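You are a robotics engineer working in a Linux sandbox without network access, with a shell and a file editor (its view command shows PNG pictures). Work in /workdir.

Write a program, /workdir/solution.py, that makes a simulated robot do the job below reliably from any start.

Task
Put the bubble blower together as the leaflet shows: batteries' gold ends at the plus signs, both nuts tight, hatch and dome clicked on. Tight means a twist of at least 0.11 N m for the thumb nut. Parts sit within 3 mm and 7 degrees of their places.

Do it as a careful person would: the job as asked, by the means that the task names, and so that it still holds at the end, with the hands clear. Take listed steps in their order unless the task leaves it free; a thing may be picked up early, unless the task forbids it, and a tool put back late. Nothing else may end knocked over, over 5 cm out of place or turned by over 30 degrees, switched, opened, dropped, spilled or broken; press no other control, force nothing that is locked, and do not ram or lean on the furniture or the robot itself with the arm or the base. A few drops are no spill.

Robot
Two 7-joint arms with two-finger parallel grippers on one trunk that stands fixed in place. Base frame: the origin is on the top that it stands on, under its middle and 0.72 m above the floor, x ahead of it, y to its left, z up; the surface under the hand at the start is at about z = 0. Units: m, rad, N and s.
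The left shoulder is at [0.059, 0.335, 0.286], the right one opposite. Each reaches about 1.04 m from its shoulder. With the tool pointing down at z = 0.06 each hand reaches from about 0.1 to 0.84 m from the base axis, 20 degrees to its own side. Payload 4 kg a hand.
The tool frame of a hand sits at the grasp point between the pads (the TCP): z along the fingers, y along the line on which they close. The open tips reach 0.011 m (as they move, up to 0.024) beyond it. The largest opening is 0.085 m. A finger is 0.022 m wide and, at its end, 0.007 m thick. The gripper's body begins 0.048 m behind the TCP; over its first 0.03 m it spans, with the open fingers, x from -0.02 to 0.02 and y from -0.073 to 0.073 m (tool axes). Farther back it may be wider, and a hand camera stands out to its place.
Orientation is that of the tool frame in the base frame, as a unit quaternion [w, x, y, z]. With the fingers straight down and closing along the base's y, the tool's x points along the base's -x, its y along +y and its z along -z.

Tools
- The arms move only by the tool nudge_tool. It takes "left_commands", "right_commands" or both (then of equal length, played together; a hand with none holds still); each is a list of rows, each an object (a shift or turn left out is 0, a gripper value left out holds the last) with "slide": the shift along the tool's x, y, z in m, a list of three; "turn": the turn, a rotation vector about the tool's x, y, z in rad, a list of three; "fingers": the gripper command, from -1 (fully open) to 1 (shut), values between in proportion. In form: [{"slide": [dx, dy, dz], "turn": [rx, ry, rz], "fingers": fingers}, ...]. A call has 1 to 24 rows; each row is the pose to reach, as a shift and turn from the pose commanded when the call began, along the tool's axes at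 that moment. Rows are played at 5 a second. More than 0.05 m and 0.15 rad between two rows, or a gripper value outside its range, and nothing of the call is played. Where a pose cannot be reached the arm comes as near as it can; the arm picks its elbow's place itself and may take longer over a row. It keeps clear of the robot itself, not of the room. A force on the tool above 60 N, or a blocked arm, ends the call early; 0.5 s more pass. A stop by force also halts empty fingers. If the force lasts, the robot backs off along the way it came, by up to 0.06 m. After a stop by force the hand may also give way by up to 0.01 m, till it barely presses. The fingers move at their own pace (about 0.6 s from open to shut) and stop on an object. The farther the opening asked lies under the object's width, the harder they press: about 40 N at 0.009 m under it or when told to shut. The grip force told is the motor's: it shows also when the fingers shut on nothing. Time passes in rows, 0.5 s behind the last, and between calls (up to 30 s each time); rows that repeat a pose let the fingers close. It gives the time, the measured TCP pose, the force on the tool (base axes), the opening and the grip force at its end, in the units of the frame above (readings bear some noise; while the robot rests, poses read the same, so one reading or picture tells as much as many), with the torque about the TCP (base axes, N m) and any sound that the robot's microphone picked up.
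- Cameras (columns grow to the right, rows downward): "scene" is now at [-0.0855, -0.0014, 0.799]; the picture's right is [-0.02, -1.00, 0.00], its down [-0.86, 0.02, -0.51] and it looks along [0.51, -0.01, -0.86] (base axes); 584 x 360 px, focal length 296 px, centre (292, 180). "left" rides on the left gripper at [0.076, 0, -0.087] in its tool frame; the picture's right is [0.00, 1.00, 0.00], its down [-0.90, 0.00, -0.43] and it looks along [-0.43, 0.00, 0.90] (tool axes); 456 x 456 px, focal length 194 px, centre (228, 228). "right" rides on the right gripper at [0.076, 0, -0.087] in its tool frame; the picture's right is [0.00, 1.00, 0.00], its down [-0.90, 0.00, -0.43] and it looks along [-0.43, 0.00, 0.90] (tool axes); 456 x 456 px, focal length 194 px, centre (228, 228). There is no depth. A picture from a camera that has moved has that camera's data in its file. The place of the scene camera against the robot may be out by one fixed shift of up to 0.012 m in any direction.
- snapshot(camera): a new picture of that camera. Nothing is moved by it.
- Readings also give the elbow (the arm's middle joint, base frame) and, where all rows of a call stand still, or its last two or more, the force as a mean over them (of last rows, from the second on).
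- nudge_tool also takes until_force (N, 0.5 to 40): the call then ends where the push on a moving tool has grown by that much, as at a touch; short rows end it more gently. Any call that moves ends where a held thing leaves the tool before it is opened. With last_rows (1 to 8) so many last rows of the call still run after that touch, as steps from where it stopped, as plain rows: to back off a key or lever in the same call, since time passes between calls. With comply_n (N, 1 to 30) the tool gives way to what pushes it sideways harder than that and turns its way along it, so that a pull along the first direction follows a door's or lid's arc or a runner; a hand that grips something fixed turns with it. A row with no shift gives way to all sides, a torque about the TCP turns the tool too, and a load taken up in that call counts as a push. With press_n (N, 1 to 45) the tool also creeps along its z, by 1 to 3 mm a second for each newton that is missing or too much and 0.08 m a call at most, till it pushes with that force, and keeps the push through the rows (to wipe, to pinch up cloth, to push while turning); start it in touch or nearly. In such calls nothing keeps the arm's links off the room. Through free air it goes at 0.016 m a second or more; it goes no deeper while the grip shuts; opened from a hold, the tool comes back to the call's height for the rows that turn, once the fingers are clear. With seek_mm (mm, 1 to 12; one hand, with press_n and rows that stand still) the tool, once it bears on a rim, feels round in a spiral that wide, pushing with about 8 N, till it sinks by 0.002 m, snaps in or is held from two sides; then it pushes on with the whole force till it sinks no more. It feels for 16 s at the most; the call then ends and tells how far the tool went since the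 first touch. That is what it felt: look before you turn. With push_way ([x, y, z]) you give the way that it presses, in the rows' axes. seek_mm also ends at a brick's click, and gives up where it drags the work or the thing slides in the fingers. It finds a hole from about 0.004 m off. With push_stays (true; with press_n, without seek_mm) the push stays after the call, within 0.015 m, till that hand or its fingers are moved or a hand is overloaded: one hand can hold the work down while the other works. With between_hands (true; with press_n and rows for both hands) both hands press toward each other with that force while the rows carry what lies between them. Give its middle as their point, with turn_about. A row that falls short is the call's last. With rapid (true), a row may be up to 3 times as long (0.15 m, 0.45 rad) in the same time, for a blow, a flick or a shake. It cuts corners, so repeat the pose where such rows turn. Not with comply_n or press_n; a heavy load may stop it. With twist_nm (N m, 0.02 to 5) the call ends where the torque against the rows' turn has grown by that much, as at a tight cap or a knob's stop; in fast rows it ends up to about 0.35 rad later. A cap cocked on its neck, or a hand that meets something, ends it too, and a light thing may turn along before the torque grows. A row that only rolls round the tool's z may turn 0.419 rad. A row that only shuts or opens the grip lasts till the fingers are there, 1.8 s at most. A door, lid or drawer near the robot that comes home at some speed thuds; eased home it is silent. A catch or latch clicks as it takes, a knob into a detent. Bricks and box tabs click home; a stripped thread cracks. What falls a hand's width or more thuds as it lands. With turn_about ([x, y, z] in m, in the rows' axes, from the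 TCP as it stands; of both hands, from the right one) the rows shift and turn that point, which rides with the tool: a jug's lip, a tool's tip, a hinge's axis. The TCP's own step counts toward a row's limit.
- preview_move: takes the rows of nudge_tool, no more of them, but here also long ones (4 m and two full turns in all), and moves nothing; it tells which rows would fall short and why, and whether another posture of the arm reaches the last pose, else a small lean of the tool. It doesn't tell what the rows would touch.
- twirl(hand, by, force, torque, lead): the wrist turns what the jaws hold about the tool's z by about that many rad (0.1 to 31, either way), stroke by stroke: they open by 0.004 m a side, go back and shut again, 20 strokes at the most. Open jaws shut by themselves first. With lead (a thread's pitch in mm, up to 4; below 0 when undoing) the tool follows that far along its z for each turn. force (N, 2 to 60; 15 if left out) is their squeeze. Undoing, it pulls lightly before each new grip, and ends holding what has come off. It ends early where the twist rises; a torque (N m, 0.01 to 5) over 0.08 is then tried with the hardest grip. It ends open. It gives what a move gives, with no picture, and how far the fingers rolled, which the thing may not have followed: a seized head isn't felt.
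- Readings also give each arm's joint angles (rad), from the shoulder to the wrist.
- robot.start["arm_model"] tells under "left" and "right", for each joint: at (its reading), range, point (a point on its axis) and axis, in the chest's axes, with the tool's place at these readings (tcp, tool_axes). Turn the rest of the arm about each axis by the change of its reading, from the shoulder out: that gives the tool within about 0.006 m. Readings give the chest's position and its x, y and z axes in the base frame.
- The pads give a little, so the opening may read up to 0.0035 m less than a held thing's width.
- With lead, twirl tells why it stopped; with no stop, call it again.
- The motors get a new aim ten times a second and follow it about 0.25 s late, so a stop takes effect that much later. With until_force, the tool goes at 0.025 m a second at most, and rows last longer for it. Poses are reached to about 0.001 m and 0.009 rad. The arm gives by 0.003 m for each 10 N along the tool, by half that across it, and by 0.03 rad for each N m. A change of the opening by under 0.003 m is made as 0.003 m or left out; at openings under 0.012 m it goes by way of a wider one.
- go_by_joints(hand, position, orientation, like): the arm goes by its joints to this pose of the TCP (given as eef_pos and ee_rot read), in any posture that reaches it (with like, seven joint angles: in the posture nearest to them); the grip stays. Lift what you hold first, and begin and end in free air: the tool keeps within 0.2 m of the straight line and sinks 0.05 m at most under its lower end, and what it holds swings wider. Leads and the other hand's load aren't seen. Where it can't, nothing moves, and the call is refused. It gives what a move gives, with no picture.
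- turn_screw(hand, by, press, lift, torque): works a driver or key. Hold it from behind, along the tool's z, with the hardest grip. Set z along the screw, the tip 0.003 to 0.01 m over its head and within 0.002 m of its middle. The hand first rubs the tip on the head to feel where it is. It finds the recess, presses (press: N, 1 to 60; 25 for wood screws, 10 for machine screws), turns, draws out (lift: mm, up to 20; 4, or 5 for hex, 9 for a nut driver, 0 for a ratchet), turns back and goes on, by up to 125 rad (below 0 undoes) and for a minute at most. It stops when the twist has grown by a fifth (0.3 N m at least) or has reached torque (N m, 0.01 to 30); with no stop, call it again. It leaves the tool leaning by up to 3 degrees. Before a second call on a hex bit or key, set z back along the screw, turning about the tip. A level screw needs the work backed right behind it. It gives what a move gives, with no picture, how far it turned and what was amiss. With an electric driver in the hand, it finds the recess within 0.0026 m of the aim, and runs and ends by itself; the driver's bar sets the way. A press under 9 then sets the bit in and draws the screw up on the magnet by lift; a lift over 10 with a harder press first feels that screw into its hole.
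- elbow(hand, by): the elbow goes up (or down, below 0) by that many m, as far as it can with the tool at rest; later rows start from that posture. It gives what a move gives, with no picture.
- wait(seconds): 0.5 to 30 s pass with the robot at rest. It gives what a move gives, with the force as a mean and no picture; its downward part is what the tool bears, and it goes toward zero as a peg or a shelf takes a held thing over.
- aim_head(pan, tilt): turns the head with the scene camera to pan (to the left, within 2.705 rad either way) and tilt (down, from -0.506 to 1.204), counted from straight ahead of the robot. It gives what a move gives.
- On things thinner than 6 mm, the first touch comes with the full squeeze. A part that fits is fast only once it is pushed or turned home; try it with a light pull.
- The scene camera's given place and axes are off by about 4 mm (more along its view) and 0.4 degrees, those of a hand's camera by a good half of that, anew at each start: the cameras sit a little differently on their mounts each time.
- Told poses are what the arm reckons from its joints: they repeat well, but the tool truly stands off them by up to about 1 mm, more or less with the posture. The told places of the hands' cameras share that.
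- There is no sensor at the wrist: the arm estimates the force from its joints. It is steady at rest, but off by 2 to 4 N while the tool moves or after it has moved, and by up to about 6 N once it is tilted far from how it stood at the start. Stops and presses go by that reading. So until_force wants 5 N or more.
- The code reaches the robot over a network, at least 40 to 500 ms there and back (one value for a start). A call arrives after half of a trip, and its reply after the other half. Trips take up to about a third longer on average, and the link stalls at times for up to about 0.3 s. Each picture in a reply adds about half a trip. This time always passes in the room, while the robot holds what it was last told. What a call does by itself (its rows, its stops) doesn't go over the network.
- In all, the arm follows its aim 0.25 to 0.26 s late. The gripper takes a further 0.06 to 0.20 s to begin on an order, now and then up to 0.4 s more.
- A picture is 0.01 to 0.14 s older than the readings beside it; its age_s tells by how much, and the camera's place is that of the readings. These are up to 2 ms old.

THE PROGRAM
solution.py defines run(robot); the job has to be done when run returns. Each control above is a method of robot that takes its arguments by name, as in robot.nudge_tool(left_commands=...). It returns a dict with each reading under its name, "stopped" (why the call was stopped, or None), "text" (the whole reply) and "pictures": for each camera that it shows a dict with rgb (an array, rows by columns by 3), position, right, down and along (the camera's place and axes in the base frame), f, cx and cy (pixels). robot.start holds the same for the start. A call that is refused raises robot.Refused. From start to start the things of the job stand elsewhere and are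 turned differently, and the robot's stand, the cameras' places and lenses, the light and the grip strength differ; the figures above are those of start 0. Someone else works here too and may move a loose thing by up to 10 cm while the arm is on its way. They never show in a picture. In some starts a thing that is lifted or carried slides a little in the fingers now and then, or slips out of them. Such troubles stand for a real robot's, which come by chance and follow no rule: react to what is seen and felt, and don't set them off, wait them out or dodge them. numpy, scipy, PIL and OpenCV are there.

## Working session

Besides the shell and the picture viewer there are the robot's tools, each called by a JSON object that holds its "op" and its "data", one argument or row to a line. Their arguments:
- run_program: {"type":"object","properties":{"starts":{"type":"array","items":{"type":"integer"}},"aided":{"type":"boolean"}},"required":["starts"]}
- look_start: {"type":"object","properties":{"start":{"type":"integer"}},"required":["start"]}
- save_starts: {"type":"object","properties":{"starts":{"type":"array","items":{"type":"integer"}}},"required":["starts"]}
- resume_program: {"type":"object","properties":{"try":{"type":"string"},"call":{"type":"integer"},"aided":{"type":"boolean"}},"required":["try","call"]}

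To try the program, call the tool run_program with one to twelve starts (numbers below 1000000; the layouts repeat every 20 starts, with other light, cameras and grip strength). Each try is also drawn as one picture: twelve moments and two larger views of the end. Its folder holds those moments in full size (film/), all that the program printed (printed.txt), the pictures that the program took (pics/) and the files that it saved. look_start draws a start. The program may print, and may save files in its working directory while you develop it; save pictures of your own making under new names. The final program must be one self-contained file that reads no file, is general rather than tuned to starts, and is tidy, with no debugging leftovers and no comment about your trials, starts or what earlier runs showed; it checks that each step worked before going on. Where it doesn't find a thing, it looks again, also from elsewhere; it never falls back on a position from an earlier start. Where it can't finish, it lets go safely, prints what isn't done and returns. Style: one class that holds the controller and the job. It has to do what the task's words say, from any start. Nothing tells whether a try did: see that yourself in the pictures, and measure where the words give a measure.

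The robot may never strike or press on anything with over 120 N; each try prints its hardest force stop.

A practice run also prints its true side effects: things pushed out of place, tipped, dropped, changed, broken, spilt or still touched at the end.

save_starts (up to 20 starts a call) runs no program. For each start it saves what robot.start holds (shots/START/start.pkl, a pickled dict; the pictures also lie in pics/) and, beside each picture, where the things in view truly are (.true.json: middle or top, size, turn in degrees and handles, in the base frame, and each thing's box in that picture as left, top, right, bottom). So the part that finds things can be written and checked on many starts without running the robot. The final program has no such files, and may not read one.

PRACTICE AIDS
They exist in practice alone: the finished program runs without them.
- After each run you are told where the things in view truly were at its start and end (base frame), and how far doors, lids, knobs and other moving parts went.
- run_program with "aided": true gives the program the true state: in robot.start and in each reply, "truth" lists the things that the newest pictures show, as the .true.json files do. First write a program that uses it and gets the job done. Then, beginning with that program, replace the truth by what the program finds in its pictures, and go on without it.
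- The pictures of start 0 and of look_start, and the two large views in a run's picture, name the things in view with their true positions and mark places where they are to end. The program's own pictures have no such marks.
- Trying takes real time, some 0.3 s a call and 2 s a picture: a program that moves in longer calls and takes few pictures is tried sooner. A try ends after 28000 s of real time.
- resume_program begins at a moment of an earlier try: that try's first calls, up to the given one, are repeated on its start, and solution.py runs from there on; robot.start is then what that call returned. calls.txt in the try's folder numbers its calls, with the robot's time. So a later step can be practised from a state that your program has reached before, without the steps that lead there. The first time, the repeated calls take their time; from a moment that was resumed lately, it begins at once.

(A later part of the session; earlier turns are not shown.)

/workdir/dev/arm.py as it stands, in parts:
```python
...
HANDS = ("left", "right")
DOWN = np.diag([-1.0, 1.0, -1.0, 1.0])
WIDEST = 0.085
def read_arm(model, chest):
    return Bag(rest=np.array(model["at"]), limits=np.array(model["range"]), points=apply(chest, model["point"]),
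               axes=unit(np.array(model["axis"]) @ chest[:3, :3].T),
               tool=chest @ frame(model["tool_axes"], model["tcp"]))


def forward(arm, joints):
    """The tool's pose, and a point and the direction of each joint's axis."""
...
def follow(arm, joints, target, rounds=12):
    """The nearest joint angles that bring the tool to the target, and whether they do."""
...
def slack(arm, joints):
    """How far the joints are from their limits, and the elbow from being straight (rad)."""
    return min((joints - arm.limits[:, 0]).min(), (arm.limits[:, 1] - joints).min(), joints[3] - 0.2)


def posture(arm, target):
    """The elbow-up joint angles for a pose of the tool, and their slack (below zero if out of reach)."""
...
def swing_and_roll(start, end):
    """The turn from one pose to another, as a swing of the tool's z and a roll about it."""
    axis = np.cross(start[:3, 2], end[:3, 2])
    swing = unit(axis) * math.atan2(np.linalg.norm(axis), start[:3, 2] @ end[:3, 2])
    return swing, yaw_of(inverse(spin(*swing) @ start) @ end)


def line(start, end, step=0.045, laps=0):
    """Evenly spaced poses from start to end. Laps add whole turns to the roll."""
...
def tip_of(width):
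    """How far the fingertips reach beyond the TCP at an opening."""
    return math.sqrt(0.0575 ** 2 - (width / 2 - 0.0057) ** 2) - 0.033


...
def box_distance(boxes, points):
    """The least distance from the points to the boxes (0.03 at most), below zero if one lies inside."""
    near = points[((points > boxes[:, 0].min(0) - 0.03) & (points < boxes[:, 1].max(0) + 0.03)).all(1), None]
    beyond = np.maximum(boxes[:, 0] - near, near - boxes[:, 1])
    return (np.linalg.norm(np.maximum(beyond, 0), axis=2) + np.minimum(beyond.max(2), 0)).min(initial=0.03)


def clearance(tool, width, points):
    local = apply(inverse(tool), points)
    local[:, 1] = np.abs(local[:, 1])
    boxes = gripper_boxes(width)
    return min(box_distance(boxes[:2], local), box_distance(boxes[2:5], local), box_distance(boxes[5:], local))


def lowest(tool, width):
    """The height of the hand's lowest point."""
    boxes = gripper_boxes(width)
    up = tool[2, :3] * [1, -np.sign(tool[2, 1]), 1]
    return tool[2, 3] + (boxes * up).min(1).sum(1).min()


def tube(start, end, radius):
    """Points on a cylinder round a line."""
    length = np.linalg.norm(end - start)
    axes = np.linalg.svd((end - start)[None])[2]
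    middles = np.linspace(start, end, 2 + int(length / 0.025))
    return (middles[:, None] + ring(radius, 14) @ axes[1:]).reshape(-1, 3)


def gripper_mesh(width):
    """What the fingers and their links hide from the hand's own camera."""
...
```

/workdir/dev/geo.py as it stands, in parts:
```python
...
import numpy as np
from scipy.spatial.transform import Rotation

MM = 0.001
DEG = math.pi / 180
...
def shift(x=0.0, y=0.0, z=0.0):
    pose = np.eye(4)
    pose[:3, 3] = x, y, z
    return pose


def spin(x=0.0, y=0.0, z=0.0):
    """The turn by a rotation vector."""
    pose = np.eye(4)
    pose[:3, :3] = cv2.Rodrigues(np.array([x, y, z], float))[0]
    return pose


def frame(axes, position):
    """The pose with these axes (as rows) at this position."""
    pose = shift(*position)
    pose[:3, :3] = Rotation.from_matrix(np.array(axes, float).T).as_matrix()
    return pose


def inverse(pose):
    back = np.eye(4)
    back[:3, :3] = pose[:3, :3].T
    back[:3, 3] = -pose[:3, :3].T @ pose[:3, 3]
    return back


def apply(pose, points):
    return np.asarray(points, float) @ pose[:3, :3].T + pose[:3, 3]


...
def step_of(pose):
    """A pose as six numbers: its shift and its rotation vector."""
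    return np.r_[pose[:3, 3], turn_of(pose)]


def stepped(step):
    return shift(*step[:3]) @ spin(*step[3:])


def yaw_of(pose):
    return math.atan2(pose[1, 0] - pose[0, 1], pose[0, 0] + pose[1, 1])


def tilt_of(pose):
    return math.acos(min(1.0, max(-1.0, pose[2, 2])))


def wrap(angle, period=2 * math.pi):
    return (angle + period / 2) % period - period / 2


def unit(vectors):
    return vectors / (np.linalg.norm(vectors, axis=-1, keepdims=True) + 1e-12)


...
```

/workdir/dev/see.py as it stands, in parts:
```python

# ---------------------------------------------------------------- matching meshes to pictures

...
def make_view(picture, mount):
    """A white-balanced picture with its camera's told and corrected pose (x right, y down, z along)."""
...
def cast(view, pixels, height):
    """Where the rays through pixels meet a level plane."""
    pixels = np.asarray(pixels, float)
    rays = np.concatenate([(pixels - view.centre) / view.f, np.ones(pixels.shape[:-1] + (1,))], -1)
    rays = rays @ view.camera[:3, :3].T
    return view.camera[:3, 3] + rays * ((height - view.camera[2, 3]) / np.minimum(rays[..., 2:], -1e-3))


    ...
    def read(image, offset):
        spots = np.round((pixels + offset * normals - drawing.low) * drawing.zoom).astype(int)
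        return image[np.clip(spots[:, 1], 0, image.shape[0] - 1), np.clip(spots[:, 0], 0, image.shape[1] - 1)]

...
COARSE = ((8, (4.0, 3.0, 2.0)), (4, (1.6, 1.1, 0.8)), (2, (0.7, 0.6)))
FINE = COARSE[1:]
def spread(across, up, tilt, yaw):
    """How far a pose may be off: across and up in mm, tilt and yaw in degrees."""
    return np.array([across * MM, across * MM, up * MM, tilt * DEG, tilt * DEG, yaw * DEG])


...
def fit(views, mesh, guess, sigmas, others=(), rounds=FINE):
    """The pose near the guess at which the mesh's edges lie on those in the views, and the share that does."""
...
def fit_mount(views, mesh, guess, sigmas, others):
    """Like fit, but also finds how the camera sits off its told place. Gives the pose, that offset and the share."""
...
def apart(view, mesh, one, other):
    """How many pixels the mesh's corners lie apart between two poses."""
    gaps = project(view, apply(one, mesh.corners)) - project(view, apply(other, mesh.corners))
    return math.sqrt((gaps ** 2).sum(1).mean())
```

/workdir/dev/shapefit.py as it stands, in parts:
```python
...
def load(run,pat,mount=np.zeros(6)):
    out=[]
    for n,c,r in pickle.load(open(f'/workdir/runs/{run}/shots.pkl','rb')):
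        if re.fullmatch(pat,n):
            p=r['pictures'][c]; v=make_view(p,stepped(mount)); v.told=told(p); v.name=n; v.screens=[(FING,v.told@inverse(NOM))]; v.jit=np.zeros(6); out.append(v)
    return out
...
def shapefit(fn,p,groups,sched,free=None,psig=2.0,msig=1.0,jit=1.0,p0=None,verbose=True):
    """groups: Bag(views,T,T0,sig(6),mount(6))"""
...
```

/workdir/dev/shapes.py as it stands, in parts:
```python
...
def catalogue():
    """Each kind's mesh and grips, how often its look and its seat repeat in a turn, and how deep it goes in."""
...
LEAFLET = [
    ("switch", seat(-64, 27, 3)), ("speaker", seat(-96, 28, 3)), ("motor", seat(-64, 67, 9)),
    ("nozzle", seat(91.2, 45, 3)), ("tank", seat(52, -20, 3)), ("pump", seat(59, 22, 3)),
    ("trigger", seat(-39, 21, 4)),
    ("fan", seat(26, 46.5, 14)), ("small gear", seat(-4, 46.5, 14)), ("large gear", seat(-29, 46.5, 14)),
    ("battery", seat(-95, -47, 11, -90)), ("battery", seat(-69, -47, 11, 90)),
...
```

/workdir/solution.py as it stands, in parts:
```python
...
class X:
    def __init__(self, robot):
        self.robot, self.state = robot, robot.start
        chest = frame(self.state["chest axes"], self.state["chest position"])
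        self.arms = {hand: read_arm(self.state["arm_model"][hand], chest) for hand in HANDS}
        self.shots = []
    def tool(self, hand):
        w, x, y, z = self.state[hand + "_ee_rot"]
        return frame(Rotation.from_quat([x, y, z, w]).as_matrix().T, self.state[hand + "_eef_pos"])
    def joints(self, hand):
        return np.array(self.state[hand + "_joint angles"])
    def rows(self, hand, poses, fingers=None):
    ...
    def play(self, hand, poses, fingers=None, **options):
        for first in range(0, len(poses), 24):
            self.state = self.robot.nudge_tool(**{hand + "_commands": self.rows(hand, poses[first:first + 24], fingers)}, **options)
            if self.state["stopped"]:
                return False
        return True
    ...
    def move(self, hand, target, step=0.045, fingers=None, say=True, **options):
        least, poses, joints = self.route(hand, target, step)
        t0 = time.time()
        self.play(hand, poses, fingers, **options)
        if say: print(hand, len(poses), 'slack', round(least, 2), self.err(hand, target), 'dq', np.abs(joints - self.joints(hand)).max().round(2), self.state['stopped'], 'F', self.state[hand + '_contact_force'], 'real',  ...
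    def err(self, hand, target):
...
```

View /workdir/pics/p1.png

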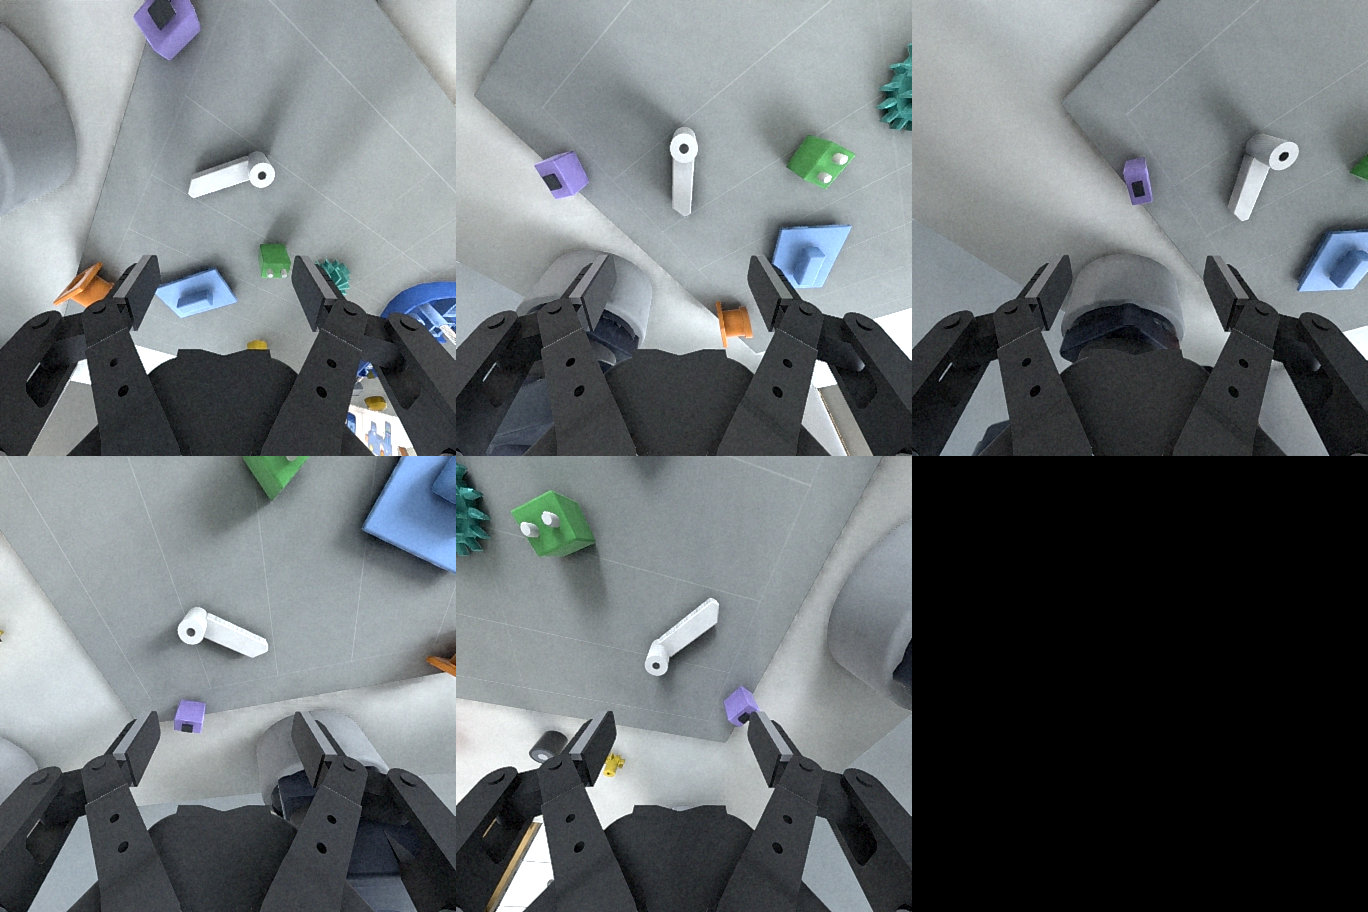

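```bash
cd /workdir/dev; python - <<'E'
exec(open('/workdir/dev/shapefit.py').read())
v=load('004_start0','trigger48')[0]
print(cast(v,[(213,254),(160,285),(265,275)],0))
E
cat > job.py <<'E'


# ---------------------------------------------------------------- the job

MAT_TOP = 0.006
MAT = np.array([[0.09, -0.19], [0.95, 0.135]])
BENCH = np.array([[0.03, -0.22], [1.0, 0.36]])
SWEEPS = [[(0.82, 0.10, 15, 30), (0.82, -0.08, 15, 35), (0.54, -0.13, 90, 0), (0.54, 0.02, 90, 0), (0.54, 0.18, 90, 0),
           (0.24, 0.20, 90, 0), (0.24, 0.04, 90, 0), (0.24, -0.12, 90, 0)]]


def upright(yaw, tilt=0.0):
    """The tool pointing down with its camera looking along yaw, and leaning that way by tilt."""
    return spin(z=yaw) @ spin(y=-tilt) @ DOWN


def raised(pose, by):
    return shift(z=by) @ pose


def middle_of(thing):
    return apply(thing.pose, thing.mesh.middle)


class Assembler:
    """Finds the parts of the bubble blower and puts them together as the leaflet shows."""

    def __init__(self, robot):
        self.robot = robot
        chest = frame(robot.start["chest axes"], robot.start["chest position"])
        self.arms = {hand: read_arm(robot.start["arm_model"][hand], chest) for hand in HANDS}
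        self.shapes = catalogue()
        self.things, self.body, self.load, self.hand = [], None, None, None
        self.tools, self.mounts, self.eyes = {}, {}, {hand: [] for hand in HANDS}
        self.note(robot.start)

    # ------------------------------------------------------------ moving

    def note(self, reply):
        self.state = reply
        for hand in HANDS:
            w, x, y, z = reply[hand + "_ee_rot"]
            self.tools[hand] = frame(Rotation.from_quat([x, y, z, w]).as_matrix().T, reply[hand + "_eef_pos"])
        self.carry()

    def carry(self):
        if self.load:
            self.load.thing.pose = self.tool @ self.load.pose

    @property
    def tool(self):
        return self.tools[self.hand]

    @property
    def width(self):
        return self.state[self.hand + "_width"]

    def joints(self, hand):
        return np.array(self.state[hand + "_joint angles"])

    def play(self, poses, width=None, **options):
        """Plays poses of the working hand as rows. Tells whether all of them ran."""
        fingers = {} if width is None else {"fingers": float(np.clip(1 - 2 * width / WIDEST, -1, 1))}
        for batch in np.array_split(poses, math.ceil(len(poses) / 24)):
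            steps = [step_of(inverse(self.tool) @ pose).tolist() for pose in batch]
            rows = [{"slide": step[:3], "turn": step[3:], **fingers} for step in steps]
            self.note(self.robot.nudge_tool(**{self.hand + "_commands": rows}, **options))
            if self.state["stopped"]:
                self.log("stopped", self.state["stopped"])  # dev
                return False
        return True

    def glide(self, target, step=0.02, **options):
        return self.play(line(self.tool, target, step), **options)

    def set_fingers(self, width):
        self.play([self.tool], width)

    def obstacles(self, hand, without=None):
        """Points on the things, and on widened hulls of the trunk, the arms' feet, the other arm and the leaflet."""
        skipped = (without, self.load and self.load.thing)
        clouds = [apply(thing.pose, thing.mesh.cloud) for thing in self.things
                  if not any(thing is other for other in skipped)]
        clouds += [tube(np.zeros(3), np.array([0, 0, 0.08]), 0.06), tube(np.zeros(3), np.array([0, 0, 0.8]), 0.045)]
        for name, arm in self.arms.items():
            tool, points, _ = forward(arm, self.joints(name))
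            chain = [points[0] * [1, 1, 0], points[1]]
            if name != hand:
                chain += [points[3], points[5], tool[:3, 3]] if name != self.hand else [points[1] + [0, 0, 0.4]]
            clouds += [tube(a, b, 0.07) for a, b in zip(chain, chain[1:])]
        along, up = np.meshgrid(np.arange(0.3, 0.77, 0.015), np.arange(0, 0.29, 0.015))
        return np.vstack(clouds + [np.column_stack([along.ravel(), -0.205 - 0.5 * up.ravel(), up.ravel()])])

    def room_at(self, tool, width, points):
        """The clearance of the working hand and of what it holds."""
        room = clearance(tool, width, points)
        if self.load:
            local = apply(inverse(tool @ self.load.pose), points)
            room = min(room, box_distance(self.load.thing.mesh.box[None], local))
        return room

    def foot_at(self, tool, width):
        """The height of the lowest point of the working hand or of what it holds."""
        foot = lowest(tool, width)
        return min(foot, apply(tool @ self.load.pose, self.load.thing.mesh.corners)[:, 2].min()) if self.load else foot

    def runs(self, poses):
        """Whether the working arm can follow these poses from where it stands."""
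        arm, joints = self.arms[self.hand], self.joints(self.hand)
        needed = min(0.03, slack(arm, joints) - 0.02)
        for pose in poses:
            joints, reached = follow(arm, joints, pose)
            if not reached or slack(arm, joints) < needed:
                return False
        return True

    def route(self, target, width):
        """Legs up, across and down that keep the hand and its load clear of everything, or None."""
        points, start = self.obstacles(self.hand), self.tool
        widths = {round(self.width, 3), round(width, 3)}
        step = 0.03 if self.load else 0.048
        long_way = -1 if swing_and_roll(start, target)[1] > 0 else 1
        centre = np.array([0.4, 0.4 * self.arms[self.hand].points[0, 1]])
        for detour, level in itertools.product((False, True), (0.044, 0.052, 0.062, 0.075, 0.1, 0.15)):
            first, last = [raised(pose, max(0, level - self.foot_at(pose, width))) for pose in (start, target)]
            ends = [first.copy(), last.copy()]
            for pose in ends if detour else []:
                pose[:3, 3] = *centre, max(first[2, 3], last[2, 3])
            for laps in (0, long_way):
                across = line(*ends, step, laps)
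                if detour:
                    across = line(first, ends[0], step) + across + line(ends[1], last, step)
                probes = [pose for a, b in zip([first] + across, across) for pose in line(a, b, 0.016)]
                legs = [line(start, first, 0.02) if first[2, 3] > start[2, 3] + 2 * MM else [], across,
                        line(last, target, 0.02) if last[2, 3] > target[2, 3] + 2 * MM else []]
                if self.runs(sum(legs, [])) and all(self.room_at(pose, opening, points) > 7 * MM
                                                    for pose in probes for opening in widths):
                    return legs
        return None

    def travel(self, target, width=None):
        """Takes the working hand to a pose, setting its fingers on the way. Tells whether it got there."""
        arm = self.arms[self.hand]
        drop = forward(arm, posture(arm, self.tool)[0])[1][3, 2] - self.state[self.hand + "_elbow"][2]
        legs = self.route(target, self.width if width is None else width)
        if drop > 0.09 or not legs:
            self.log("elbow", round(drop, 3), bool(legs))  # dev
            self.note(self.robot.elbow(hand=self.hand, by=0.3))
            legs = self.route(target, self.width if width is None else width)
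        if not legs:
            self.log("no route", target[:3, 3].round(3))  # dev
            return False
        up, across, down = legs
        if up and not self.play(up):
            return False
        if self.load and len(across) > 2:
            across = line(self.tool, across[0], 0.016) + across[1:-1] + line(across[-2], across[-1], 0.016)
        if self.play(across + (across[-1:] + down if down else []), width):
            miss = step_of(inverse(self.tool) @ target)
            return np.linalg.norm(miss[:3]) < 5 * MM and np.linalg.norm(miss[3:]) < 2 * DEG
        return False

    def park(self):
        side = np.sign(self.arms[self.hand].points[0, 1])
        for yaw in (40, 80, 120):
            if self.travel(shift(0.36, 0.45 * side, 0.4) @ upright(side * yaw * DEG), WIDEST):
                return
        raise RuntimeError(f"the {self.hand} hand cannot get out of the way")

    def use(self, hand):
        """Makes this the working hand, with the other one out of the way."""
        if hand != self.hand:
            self.hand = HANDS[1 - HANDS.index(hand)]
            self.park()
            self.hand = hand

    # ------------------------------------------------------------ looking

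    def eye(self, hand):
        """The told pose of a hand's camera in its tool's frame."""
        return stepped(np.mean(self.eyes[hand], 0))

    def look(self):
        """A view from the working hand. The camera's told place also gives the tool's pose more finely."""
        reply = self.robot.snapshot(camera=self.hand)
        view = make_view(reply["pictures"][self.hand], self.mounts.get(self.hand, np.eye(4)))
        if self.hand not in self.mounts:
            self.eyes[self.hand].append(step_of(inverse(self.tool) @ view.told))
        view.tool = self.tools[self.hand] = view.told @ inverse(self.eye(self.hand))
        view.screens = [(gripper_mesh(self.width), view.tool)]
        self.carry()
        self.seen(view, reply)  # dev
        return view

    def viewpoint(self, point, distance, yaw, tilt):
        """The tool's pose that puts a point in the free upper part of the picture."""
        pose, eye = upright(yaw, tilt), self.eye(self.hand)
        return shift(*(point - apply(pose @ eye, distance * unit(np.array([0, -0.35, 1]))))) @ pose

    def others(self, thing):
        """The things that may hide a thing or stand behind it."""
        reach = np.linalg.norm(thing.mesh.box[1] - thing.mesh.middle) + 0.03
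        return [(other.mesh, other.pose) for other in self.things if other is not thing and np.linalg.norm(
            (middle_of(other) - middle_of(thing))[:2]) < reach + np.linalg.norm(other.mesh.box[1] - other.mesh.middle)]

    def place_body(self, pose):
        moved = pose @ inverse(self.body.pose)
        for thing in self.things:
            if thing.fitted:
                thing.pose = moved @ thing.pose

    def calibrate(self):
        """Looks at the body from several sides to find how the working hand's camera sits on its mount."""
        body, views = self.body, []
        arm, point = self.arms[self.hand], middle_of(self.body)
        outward = math.atan2(*(point - arm.points[0])[1::-1])
        side = np.sign(arm.points[0, 1])
        for turn, tilt in ((35, 20), (110, 0), (200, -12)):
            target = self.viewpoint(point, 0.2, outward + side * turn * DEG, tilt * DEG)
            target = shift(*(0.05 * target[:3, 0] * [-1, -1, 0])) @ target
            for _ in range(6):
                if posture(arm, target)[1] < 0.1:
                    target = shift(*(0.025 * unit((arm.points[0] - point) * [1, 1, 0]))) @ target
            if self.travel(target, WIDEST):
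                views.append(self.look())
        pose, mount, share = fit_mount(views, body.mesh, raised(body.pose, MAT_TOP - body.pose[2, 3]),
                                       spread(4, 0.3, 0.1, 2), self.others(body))
        self.log("mount", self.hand, len(views), self.say(mount), round(share, 2))  # dev
        self.show("cal", views, body.mesh, pose, self.others(body))  # dev
        if len(views) < 2 or share < 0.4:
            return False
        self.mounts[self.hand] = mount
        self.place_body(pose)
        return True

    def survey(self):
        views = []
        for x, y, yaw, tilt in SWEEPS[0]:
            if self.travel(self.viewpoint(np.array([x, y, 0.0]), 0.26, yaw * DEG, tilt * DEG), WIDEST):
                views.append(self.look())
        self.discover(views)

    # ------------------------------------------------------------ choosing grips

    def holds(self, mesh, tilt):
        """Poses of the tool in a part's frame that grip it, leaning about the line on which the fingers close."""
        for way in mesh.grips:
            for yaw, height in itertools.product(way.yaws, way.heights):
                corner = -np.sign(tilt) * min(1, abs(tilt) / 0.5) * 7 * MM
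                pose = upright(yaw, tilt) @ shift(x=corner, z=4 * MM - tip_of(way.width))
                pose = shift(way.x, way.y, height - lowest(pose, way.width)) @ pose
                yield Bag(pose=pose, width=way.width, cost=abs(tilt) / (12 * DEG) + 0.15 * (height - way.heights[0]) / MM)

    def strain(self, hand, tool, width, points, needed):
        """How awkward a pose of the hand is, and its last joint's angle. None if it is out of reach or touches."""
        joints, free = posture(self.arms[hand], tool)
        if free < 0.08 or posture(self.arms[hand], raised(tool, 0.07))[1] < 0.04:
            return None
        room = clearance(tool, width, points)
        return Bag(cost=0.12 / free + 4 / (1 + room / MM), roll=joints[6]) if room >= needed else None

    def picks(self, thing, pose, hand, tilt):
        """The grips by which a hand can take the thing where it has this pose."""
        points = self.obstacles(hand, thing)
        for hold in self.holds(thing.mesh, tilt):
            for gap, extra in ((14 * MM, 0), (6 * MM, 1.5)):
                strain = self.strain(hand, pose @ hold.pose, hold.width + gap, points, 1.5 * MM)
                if strain:
                    cost = hold.cost + strain.cost + extra + 0.2 * abs(strain.roll - self.joints(hand)[6])
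                    yield Bag(hand=hand, hold=hold.pose, width=hold.width, gap=gap, roll=strain.roll,
                              cost=cost + (2.0 if hand != self.hand else 0.0))
                    break

    def direct(self, thing, pose, place, hand, tilt):
        """The cheapest way to take the thing from a pose straight into its place, or None."""
        best, mesh = None, thing.mesh
        points = self.obstacles(hand, thing)
        ends = {}
        for pick in sorted(self.picks(thing, pose, hand, tilt), key=lambda pick: pick.cost):
            for turn in range(mesh.seats):
                if best and pick.cost + 0.3 > best.cost:
                    return best
                goal = place @ spin(z=2 * math.pi * turn / mesh.seats)
                tool = raised(self.body.pose @ goal @ pick.hold, self.drop_of(mesh))
                key = (tool[:3] / [0.01, 0.01, 0.01, MM]).round().astype(int).tobytes(), pick.width
                if key not in ends:
                    ends[key] = self.strain(hand, tool, pick.width + 4 * MM, points, 0.6 * MM)
                if ends[key]:
                    facing = tool[:3, 0] @ unit(middle_of(self.body) - tool[:3, 3])
                    cost = pick.cost + ends[key].cost + 0.3 * abs(ends[key].roll - pick.roll) + 0.3 * (1 - facing)
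                    if not best or cost < best.cost:
                        best = Bag(**{**vars(pick), "cost": cost, "goal": goal})
        return best

    @staticmethod
    def drop_of(mesh):
        """How far above its seat a part is let go: between the batteries the fingers cannot go all the way."""
        return 4 * MM if mesh.name == "battery" else 0.0

    def plan(self, thing, place):
        """A grip for the thing: one that goes straight to its place if there is one, else one to bring it nearer."""
        hands = sorted(HANDS, key=lambda hand: hand != self.hand)
        tilts = [0] + [sign * tilt * DEG for tilt in (12, 24, 36) for sign in (1, -1)]
        for tilt in tilts if thing.mesh.name in ("battery", "cover") else tilts[:1]:
            ways = [way for way in (self.direct(thing, thing.pose, place, hand, tilt) for hand in hands) if way]
            if ways:
                return min(ways, key=lambda way: way.cost)
        picks = [pick for hand in hands for tilt in tilts for pick in self.picks(thing, thing.pose, hand, tilt)]
        return Bag(**vars(min(picks, key=lambda pick: pick.cost)), goal=None) if picks else None

    def free_spot(self, thing, place):
        """A pose on the mat at which the held thing can be put down and taken again with the tool upright."""
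        points = self.obstacles(self.hand)
        taken = cKDTree(points[points[:, 2] < 0.07, :2])
        mesh, here = thing.mesh, middle_of(thing)
        spots = [np.array([x, y]) for x in np.arange(0.22, 0.72, 0.02) for y in np.arange(-0.14, 0.1, 0.02)]
        spots.sort(key=lambda spot: np.linalg.norm(spot - here[:2]) + 1.2 * np.linalg.norm(spot - middle_of(self.body)[:2]))
        margin = 0.012 if mesh.name == "cover" else 0.035
        for spot, turn in itertools.product(spots, (0, 30, -30, 60, -60, 90, -90, 135, -135, 180)):
            pose = shift(*spot, MAT_TOP) @ spin(z=yaw_of(thing.pose) + turn * DEG) @ shift(*-mesh.middle[:2])
            flat = apply(pose, mesh.cloud)[:, :2]
            if (flat < MAT[0]).any() or (flat > MAT[1]).any() or taken.query(flat)[0].min() < margin:
                continue
            if self.strain(self.hand, pose @ inverse(self.load.pose), self.width + 14 * MM, points, 4 * MM) and any(
                    self.direct(thing, pose, place, hand, 0) for hand in HANDS):
                return pose
        return None

    # ------------------------------------------------------------ taking and placing

    def take(self, thing, way):
        """Looks closely at the thing and grips it. Tells whether the hand holds it."""
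        mesh, opening = thing.mesh, way.width + way.gap
        grasp = thing.pose @ way.hold
        back = -unit(grasp[:3, 0] * [1, 1, 0])
        for aside in (0.06, 0.03, 0.0):
            target = shift(*(aside * back + [0, 0, 0.05])) @ grasp
            if posture(self.arms[self.hand], target)[1] > 0.05 and self.travel(target, opening):
                break
        else:
            return False
        views = [self.look()]
        guess = thing.pose
        pose, share = fit(views, mesh, guess, spread(3, 1, 0.7, 5), self.others(thing), COARSE)
        self.show("look", views, mesh, pose, self.others(thing), share)  # dev
        if share < 0.45:
            thing.lost = True
            return False
        thing.pose = pose
        grasp = pose @ way.hold
        above = raised(grasp, apply(pose, mesh.corners)[:, 2].max() + 8 * MM - lowest(grasp, opening))
        if not self.glide(above, 0.03) or not self.glide(grasp, 0.005, until_force=12):
            self.glide(above)
            return False
        views.append(self.look())
        pose, share = fit(views, mesh, pose, spread(1, 0.7, 0.5, 2), self.others(thing))
        self.show("near", views[1:], mesh, pose, self.others(thing), share)  # dev
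        thing.pose = pose
        self.set_fingers(0.0)
        view = self.look()
        held = inverse(view.tool) @ pose
        centre = apply(held, [mesh.grips[0].x, mesh.grips[0].y, 0])
        guess = view.tool @ shift(y=-centre[1]) @ held
        pose, share = fit([view], mesh, guess, spread(0.8, 0.1, 0.3, 2), self.others(thing))
        self.show("held", [view], mesh, pose, self.others(thing), share)  # dev
        self.log("width", self.width, way.width, self.state[self.hand + "_grasp_force"], "in hand", self.say(inverse(view.tool) @ pose @ way.hold))  # dev
        if not -4 * MM < self.width - way.width < 1.5 * MM or share < 0.35:
            self.set_fingers(opening)
            self.glide(above)
            return False
        thing.pose = pose
        self.load = Bag(thing=thing, pose=inverse(view.tool) @ pose, width=self.width, opening=way.width + 4 * MM)
        return True

    def check_load(self, view):
        """Measures the held part anew. Tells whether it still sits in the fingers as it was taken."""
        thing = self.load.thing
        if abs(self.width - self.load.width) > 2.5 * MM:
            return False
        pose, share = fit([view], thing.mesh, thing.pose, spread(0.8, 0.1, 0.5, 2), self.others(thing))
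        moved = apart(view, thing.mesh, pose, thing.pose)
        self.show("load", [view], thing.mesh, pose, self.others(thing), share, round(moved, 2))  # dev
        if share < 0.35 or moved > 1.2:
            return False
        self.load.pose = inverse(view.tool) @ pose
        self.carry()
        return True

    def let_go(self, opening, rise):
        self.load = None
        self.set_fingers(opening)
        self.glide(raised(self.tool, rise), 0.012)

    def put_down(self, place):
        """Stands the held part on a free spot of the mat."""
        thing = self.load.thing
        spot = self.free_spot(thing, place)
        self.log("spot", spot is not None and self.say(spot))  # dev
        if spot is None or not self.travel(raised(spot, 10 * MM) @ inverse(self.load.pose)):
            raise RuntimeError(f"found no way to put the {thing.mesh.name} down")
        self.glide(raised(spot, -1 * MM) @ inverse(self.load.pose), 0.002, until_force=6)
        thing.pose = raised(thing.pose, MAT_TOP - thing.pose[2, 3])
        self.let_go(self.load.opening + 10 * MM, 0.04)

    def refit_body(self, views, sigmas, rounds):
        pose, share = fit(views, self.body.mesh, self.body.pose, sigmas, self.others(self.body), rounds)
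        self.show("body", views[-1:], self.body.mesh, pose, self.others(self.body), share, self.say(inverse(self.body.pose) @ pose))  # dev
        if share > 0.4:
            self.place_body(pose)
        return share > 0.4

    def overlook(self, goal):
        """A pose from which the body shows beside the held part."""
        thing, body = self.load.thing, self.body
        tool = raised(body.pose @ goal, max(0.056 - goal[2, 3], 0.024)) @ inverse(self.load.pose)
        back = -unit(tool[:3, 0] * [1, 1, 0])
        aside = np.cross(back, [0, 0, 1])
        options = [0.03 * back, 0 * back] if thing.mesh.name != "cover" else [
            far * back + side * aside + [0, 0, 0.03] for far in (0.14, 0.1, 0) for side in (0, 0.12, -0.12)]
        return [shift(*option) @ tool for option in options if posture(self.arms[self.hand], shift(*option) @ tool)[1] > 0.05]

    def insert(self, goal):
        """Brings the held part over its place and lowers it in. Tells whether it got to the bottom."""
        thing = self.load.thing
        mesh = thing.mesh
        if not any(self.travel(target) for target in self.overlook(goal)):
            return False
        views = [self.look()]
        if not self.check_load(views[0]) or not self.refit_body(views, spread(3, 1, 0.2, 1.5), COARSE):
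            return False

        def tool_at(height, offset=(0, 0)):
            return self.body.pose @ shift(*offset, height) @ goal @ inverse(self.load.pose)

        over = tool_at(0)
        over = raised(over, self.tool[2, 3] - over[2, 3])
        hover = tool_at(mesh.depth + 4 * MM)
        self.play(line(self.tool, over, 0.03) + [over] + line(over, hover, 0.012))
        for offset in ((0, 0), (0, 0), (0.7, 0), (-0.7, 0), (0, 0.7), (0, -0.7)):
            views.append(self.look())
            if not self.check_load(views[-1]):
                return False
            self.refit_body(views, spread(1, 0.5, 0.15, 0.5), FINE)
            offset = np.array(offset) * MM
            bottom = self.drop_of(mesh)
            entry = tool_at(mesh.depth + 2 * MM, offset)
            self.play([entry] + line(entry, tool_at(bottom - (0 if bottom else 2 * MM), offset), 0.002), until_force=7)
            gap = (inverse(self.body.pose @ goal) @ thing.pose)[2, 3] - bottom
            self.log("insert", offset, self.say(inverse(self.body.pose @ goal) @ thing.pose), self.state[self.hand + "_contact_force"])  # dev
            if mesh.name == "nut":
                return self.tighten()
            if mesh.name in ("dome", "hatch"):
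                return self.click(goal)
            if gap < 1.2 * MM:
                return True
            self.glide(tool_at(mesh.depth + 4 * MM), 0.005)
            views = []
        return False

    def tighten(self):
        for _ in range(4):
            self.note(self.robot.twirl(hand=self.hand, by=6.3, force=15, torque=0.15, lead=2.0))
            self.log("twirl", self.state["text"], self.truth("nut"))  # dev
        return True

    def click(self, goal):
        self.glide(raised(self.tool, -14 * MM), 0.001, until_force=25)
        self.log("click", self.state["text"], self.truth(self.load.thing.mesh.name))  # dev
        return True

    def install(self, name, place):
        """Puts one part of this kind into its place."""
        for _ in range(6):
            loose = [thing for thing in self.things if thing.mesh.name == name and not thing.fitted and not thing.lost]
            if not loose:
                self.things = [thing for thing in self.things if not thing.lost]
                self.survey()
                continue
            thing = min(loose, key=lambda thing: np.linalg.norm(middle_of(thing) - middle_of(self.body)))
            way = self.plan(thing, place)
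            self.log("==", name, way and (way.hand, round(way.cost, 1), way.goal is not None, self.say(thing.pose @ way.hold)))  # dev
            if not way:
                break
            self.use(way.hand)
            if way.hand not in self.mounts and not self.calibrate():
                raise RuntimeError("the body does not show clearly")
            if not self.take(thing, way):
                continue
            if way.goal is None or not self.insert(way.goal):
                if self.width < self.load.width - 5 * MM:
                    self.load, thing.lost = None, True
                else:
                    self.put_down(place)
                continue
            self.let_go(self.load.opening, 0.045)
            view = self.look()
            self.refit_body([view], spread(1.5, 0.5, 0.15, 1), FINE)
            thing.pose, share = fit([view], thing.mesh, self.body.pose @ way.goal, spread(0.7, 1.5, 1.5, 3), self.others(thing))
            self.show("seated", [view], thing.mesh, thing.pose, self.others(thing), share, self.say(inverse(self.body.pose @ way.goal) @ thing.pose), self.truth(name))  # dev
            thing.fitted = True
            return
        raise RuntimeError(f"the {name} is not in its place")

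    def work(self):
        self.use("left")
        self.look()
        self.survey()
        if not self.calibrate():
            raise RuntimeError("the body does not show clearly")
        for name, place in LEAFLET:
            self.install(name, place)
        self.park()
E
cat > devhooks.py <<'E'


import pickle, time, traceback
TRUE = {"body": "bubble blower body", "cover": "bubble blower cover", "switch": "toy switch", "speaker": "toy speaker", "motor": "toy motor", "nozzle": "bubble nozzle", "tank": "soap tank", "pump": "soap pump", "trigger": "toy trigger", "fan": "fan wheel", "small gear": "small gear", "large gear": "large gear", "battery": "battery", "nut": "thumb nut", "dome": "gold dome", "hatch": "battery hatch"}
np.set_printoptions(suppress=True, linewidth=200)

class Dev(Assembler):
    tiles, shots, fits, last_truth = [], [], [], []
    calls = 0
    def log(self, *a):
        print(f"[{self.state['t']:.0f}|{self.robot.n}]", *a, flush=True)
    def say(self, T):
        return f"{(T[:3, 3] * 1000).round(1)} yaw {yaw_of(T if T[2, 2] > 0 else T @ DOWN) / DEG:.1f} tilt {tilt_of(T if T[2, 2] > 0 else T @ DOWN) / DEG:.1f}"
    def seen(self, view, reply):
        view.n = len(self.shots)
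        self.last_truth = reply.get("truth") or []
        self.shots.append(dict(picture=reply["pictures"][self.hand], hand=self.hand, tool=view.tool, width=self.width, truth=reply.get("truth"), call=self.robot.n, mount=self.mounts.get(self.hand)))
    def truth(self, name):
        b = [t for t in self.last_truth if t["name"] == TRUE["body"]]
        if not b: return ""
        B = shift(*b[0]["centre"]) @ spin(z=b[0]["yaw"] * DEG) @ shift(*-self.shapes["body"].middle)
        return [((apply(inverse(B), t["centre"]) * 1000).round(1).tolist(), round(wrap(t["yaw"] - b[0]["yaw"], 360)), t["tilt"]) for t in self.last_truth if t["name"] == TRUE[name]]
    def show(self, label, views, mesh, pose, others, *extra):
        self.log("  ", label, mesh.name, f"#{views[-1].n if views else None}", self.say(pose), *[round(e, 2) if isinstance(e, float) else e for e in extra])
        self.fits.append(dict(label=label, views=[v.n for v in views], name=mesh.name, pose=pose, others=[(getattr(m, 'name', None), p) for m, p in others], extra=extra))
    def discover(self, views):
        for v in views:
            for t in self.shots[v.n]["truth"] or []:
                name = [k for k, n in TRUE.items() if n == t["name"]]
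                if not name: continue
                mesh = self.shapes[name[0]]
                pose = shift(*t["centre"][:2], t["foot_top_z"][0]) @ spin(z=t["yaw"] * DEG) @ shift(*-mesh.middle[:2])
                if not any(o.mesh is mesh and (mesh.name not in ("nut", "battery") or np.linalg.norm(middle_of(o) - t["centre"]) < 0.02) for o in self.things):
                    self.things.append(Bag(mesh=mesh, pose=pose, fitted=name[0] == "body", lost=False))
                    if name[0] == "body": self.body = self.things[-1]
    def install(self, name, place):
        self.checkpoints[self.robot.n] = pickle.dumps(dict(things=[(t.mesh.name, {k: v for k, v in vars(t).items() if k != 'mesh'}) for t in self.things], hand=self.hand, mounts=self.mounts, eyes=self.eyes, arms=self.arms))
        super().install(name, place)

class Counter:
    def __init__(self, robot): self.r, self.n, self.start, self.Refused = robot, 0, robot.start, robot.Refused
    def __getattr__(self, k):
        def call(**kw):
            r = getattr(self.r, k)(**kw); self.n += 1
            return r
        return call

def run(robot):
    job = Dev(Counter(robot)); job.checkpoints = {}
    t0, c0 = time.time(), time.process_time()
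    try:
        job.work()
    except Exception:
        traceback.print_exc(file=__import__('sys').stdout)
    pickle.dump(dict(shots=job.shots, fits=job.fits, checkpoints=job.checkpoints), open("shots.pkl", "wb"))
    print("\n" * 3 + " " * 1500 + "wall", round(time.time() - t0), "cpu", round(time.process_time() - c0))
E
sed -i 's/^from scipy.spatial.transform import Rotation/from scipy.spatial import cKDTree\nfrom scipy.spatial.transform import Rotation/' geo.py
cat geo.py shapes.py see.py arm.py job.py devhooks.py > ../solution.py
cat > t1.py <<'E'
import pickle,time
exec(open('/workdir/solution.py').read())
class R:
    Refused=Exception
import sys
for s in range(20):
    R.start=pickle.load(open(f'/workdir/shots/{s}/start.pkl','rb'))
    j=Dev(Counter(R)); j.hand='left'
    import json
    T=[t for c in ('scene','left','right') for t in json.load(open(f'/workdir/shots/{s}/pics/000_{c}.true.json'))['things']]
    j.shots=[dict(truth=T)]; j.discover([Bag(n=0)])
    j.state['right_joint angles']=posture(j.arms['right'],shift(.36,-.45,.4)@upright(-40*DEG))[0]
    out=[]; t0=time.time()
    for name,place in LEAFLET:
        L=[t for t in j.things if t.mesh.name==name and not t.fitted]
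        if not L: out.append(name+':?'); continue
        w=j.plan(L[0],place)
        out.append(f"{name[:5]}:"+(f"{w.hand[0]}{tilt_of(w.hold@DOWN)/DEG:.0f}{'' if w.goal is not None else '*'}" if w else 'NONE'))
        L[0].pose=j.body.pose@place; L[0].fitted=True
    print(s,' '.join(out),round(time.time()-t0,1))
E
python t1.py
```

```text
[[7.04744569e-02 7.69502525e-02 1.38777878e-17]
 [4.41627885e-02 1.37900988e-01 0.00000000e+00]
 [3.49875311e-02 3.80270895e-02 1.38777878e-17]]
0 switc:r0 speak:r0 motor:l0 nozzl:l0 tank:l0 pump:l0 trigg:l0 fan:l0 small:r0 large:l0 batte:r24 batte:r12 cover:l24 nut:l0 nut:l0 dome:? hatch:? 2.1
1 switc:l0 speak:l0 motor:l0 nozzl:l0 tank:l0 pump:l0 trigg:r0 fan:r0 small:r0 large:l0 batte:l36 batte:r12 cover:l36 nut:l0 nut:l0 dome:? hatch:? 1.9
2 switc:l0 speak:l0 motor:l0 nozzl:l0 tank:l0 pump:l0 trigg:r0 fan:l0 small:r0 large:l0 batte:l36 batte:r12 cover:l24 nut:l0 nut:l0 dome:? hatch:? 2.0
3 switc:r0 speak:l0 motor:l0 nozzl:l0 tank:l0 pump:r0 trigg:l12* fan:l0 small:l0 large:l0 batte:l36* batte:r12 cover:l24 nut:l0 nut:l0 dome:? hatch:? 3.9
4 switc:r0 speak:l0 motor:l0 nozzl:l0 tank:l0 pump:r0 trigg:l0 fan:l0 small:l0 large:r0 batte:r24 batte:r12 cover:l24 nut:l0 nut:l0 dome:? hatch:? 2.0
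5 switc:l36* speak:l0 motor:l0 nozzl:l0 tank:l0 pump:r0 trigg:l0 fan:r0 small:l0 large:l0 batte:l36 batte:r12 cover:l24 nut:l0 nut:l0 dome:? hatch:? 2.5
6 switc:l0 speak:l0 motor:r0 nozzl:l0 tank:l0 pump:l0 trigg:l0 fan:l0 small:r0 large:l0 batte:l36 batte:r12 cover:l24 nut:l0 nut:l0 dome:? hatch:? 2.3
7 switc:r0 speak:l0 motor:l0 nozzl:l0 tank:l0 pump:l0 trigg:l0 fan:l0 small:l0 large:l0 batte:l36 batte:r12 cover:l12 nut:l0 nut:l0 dome:? hatch:? 2.1
8 switch:? speak:l0 motor:l0 nozzl:l0 tank:r0 pump:r0 trigg:r0 fan:l0 small:l0 large:l0 batte:l36 batte:r12 cover:l24 nut:l0 nut:l0 dome:? hatch:l0 1.9
9 switc:r0 speak:r0 motor:l0 nozzl:l0 tank:l0 pump:l0 trigg:l0 fan:l0 small:l0 large:l0 batte:l36 batte:r12 cover:l24 nut:l0 nut:l0 dome:? hatch:? 2.0
10 switc:l36* speak:l0 motor:l0 nozzl:l0 tank:r0 pump:l0 trigg:l0 fan:r0 small:l0 large:l0 batte:l36 batte:r12 cover:l24 nut:l0 nut:l0 dome:? hatch:? 2.5
11 switc:l0 speak:r0 motor:l0 nozzl:l0 tank:l12* pump:l0 trigg:l0 fan:l0 small:l0 large:l0 batte:l36* batte:r12 cover:l12 nut:l0 nut:l0 dome:? hatch:? 2.3
12 switc:l0 speak:r0 motor:l0 nozzl:l0 tank:l0 pump:l0 trigg:r0 fan:r0 small:l0 large:l0 batte:l36 batte:r12 cover:l12 nut:l0 nut:l0 dome:? hatch:? 1.8
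13 switc:r0 speak:r0 motor:l0 nozzl:l0 tank:r0 pump:l0 trigg:l0 fan:l0 small:l0 large:l0 batte:l36 batte:r12 cover:l24 nut:l0 nut:l0 dome:? hatch:? 2.3
14 switc:r0 speak:l0 motor:l0 nozzl:l0 tank:r0 pump:l0 trigg:r0 fan:l0 small:l0 large:l0 batte:r24 batte:r12 cover:l24 nut:l0 nut:l0 dome:? hatch:? 2.1
15 switc:r0 speak:r0 motor:l0 nozzl:l0 tank:l0 pump:l0 trigg:r0 fan:l0 small:l0 large:l0 batte:l36* batte:r12 cover:l24 nut:l0 nut:l0 dome:? hatch:? 2.1
16 switc:r0 speak:l0 motor:l0 nozzl:l0 tank:l0 pump:l0 trigg:l12* fan:r0 small:l0 large:l0 batte:l36* batte:r12 cover:l24 nut:l0 nut:l0 dome:? hatch:? 3.9
17 switc:r24* speak:l0 motor:l0 nozzl:l0 tank:l0 pump:r0 trigg:l0 fan:l0 small:l0 large:l0 batte:l36 batte:r12 cover:l24 nut:l0 nut:l0 dome:? hatch:? 2.6
18 switc:r0 speak:l0 motor:l0 nozzl:l0 tank:l0 pump:r0 trigg:r0 fan:l0 small:l0 large:r0 batte:l36* batte:r12 cover:l24 nut:l0 nut:l0 dome:? hatch:? 2.0
19 switch:? speak:r0 motor:l0 nozzl:l0 tank:r0 pump:l0 trigg:r0 fan:l0 small:l0 large:l0 batte:r24 batte:r12 cover:l12 nut:l0 nut:l0 dome:? hatch:l0 1.8
```

```bash
cd /workdir/dev; python - <<'E'
exec(open('/workdir/dev/shapefit.py').read())
v=load('004_start0','switch43')[0]
print(cast(v,[(213,254),(160,285),(265,275)],0))
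E
```

```text
[[ 2.92315263e-02  4.08495127e-02  0.00000000e+00]
 [-3.60122433e-02  4.02333491e-02  1.38777878e-17]
 [ 5.15941580e-02 -7.75262851e-03  0.00000000e+00]]
```

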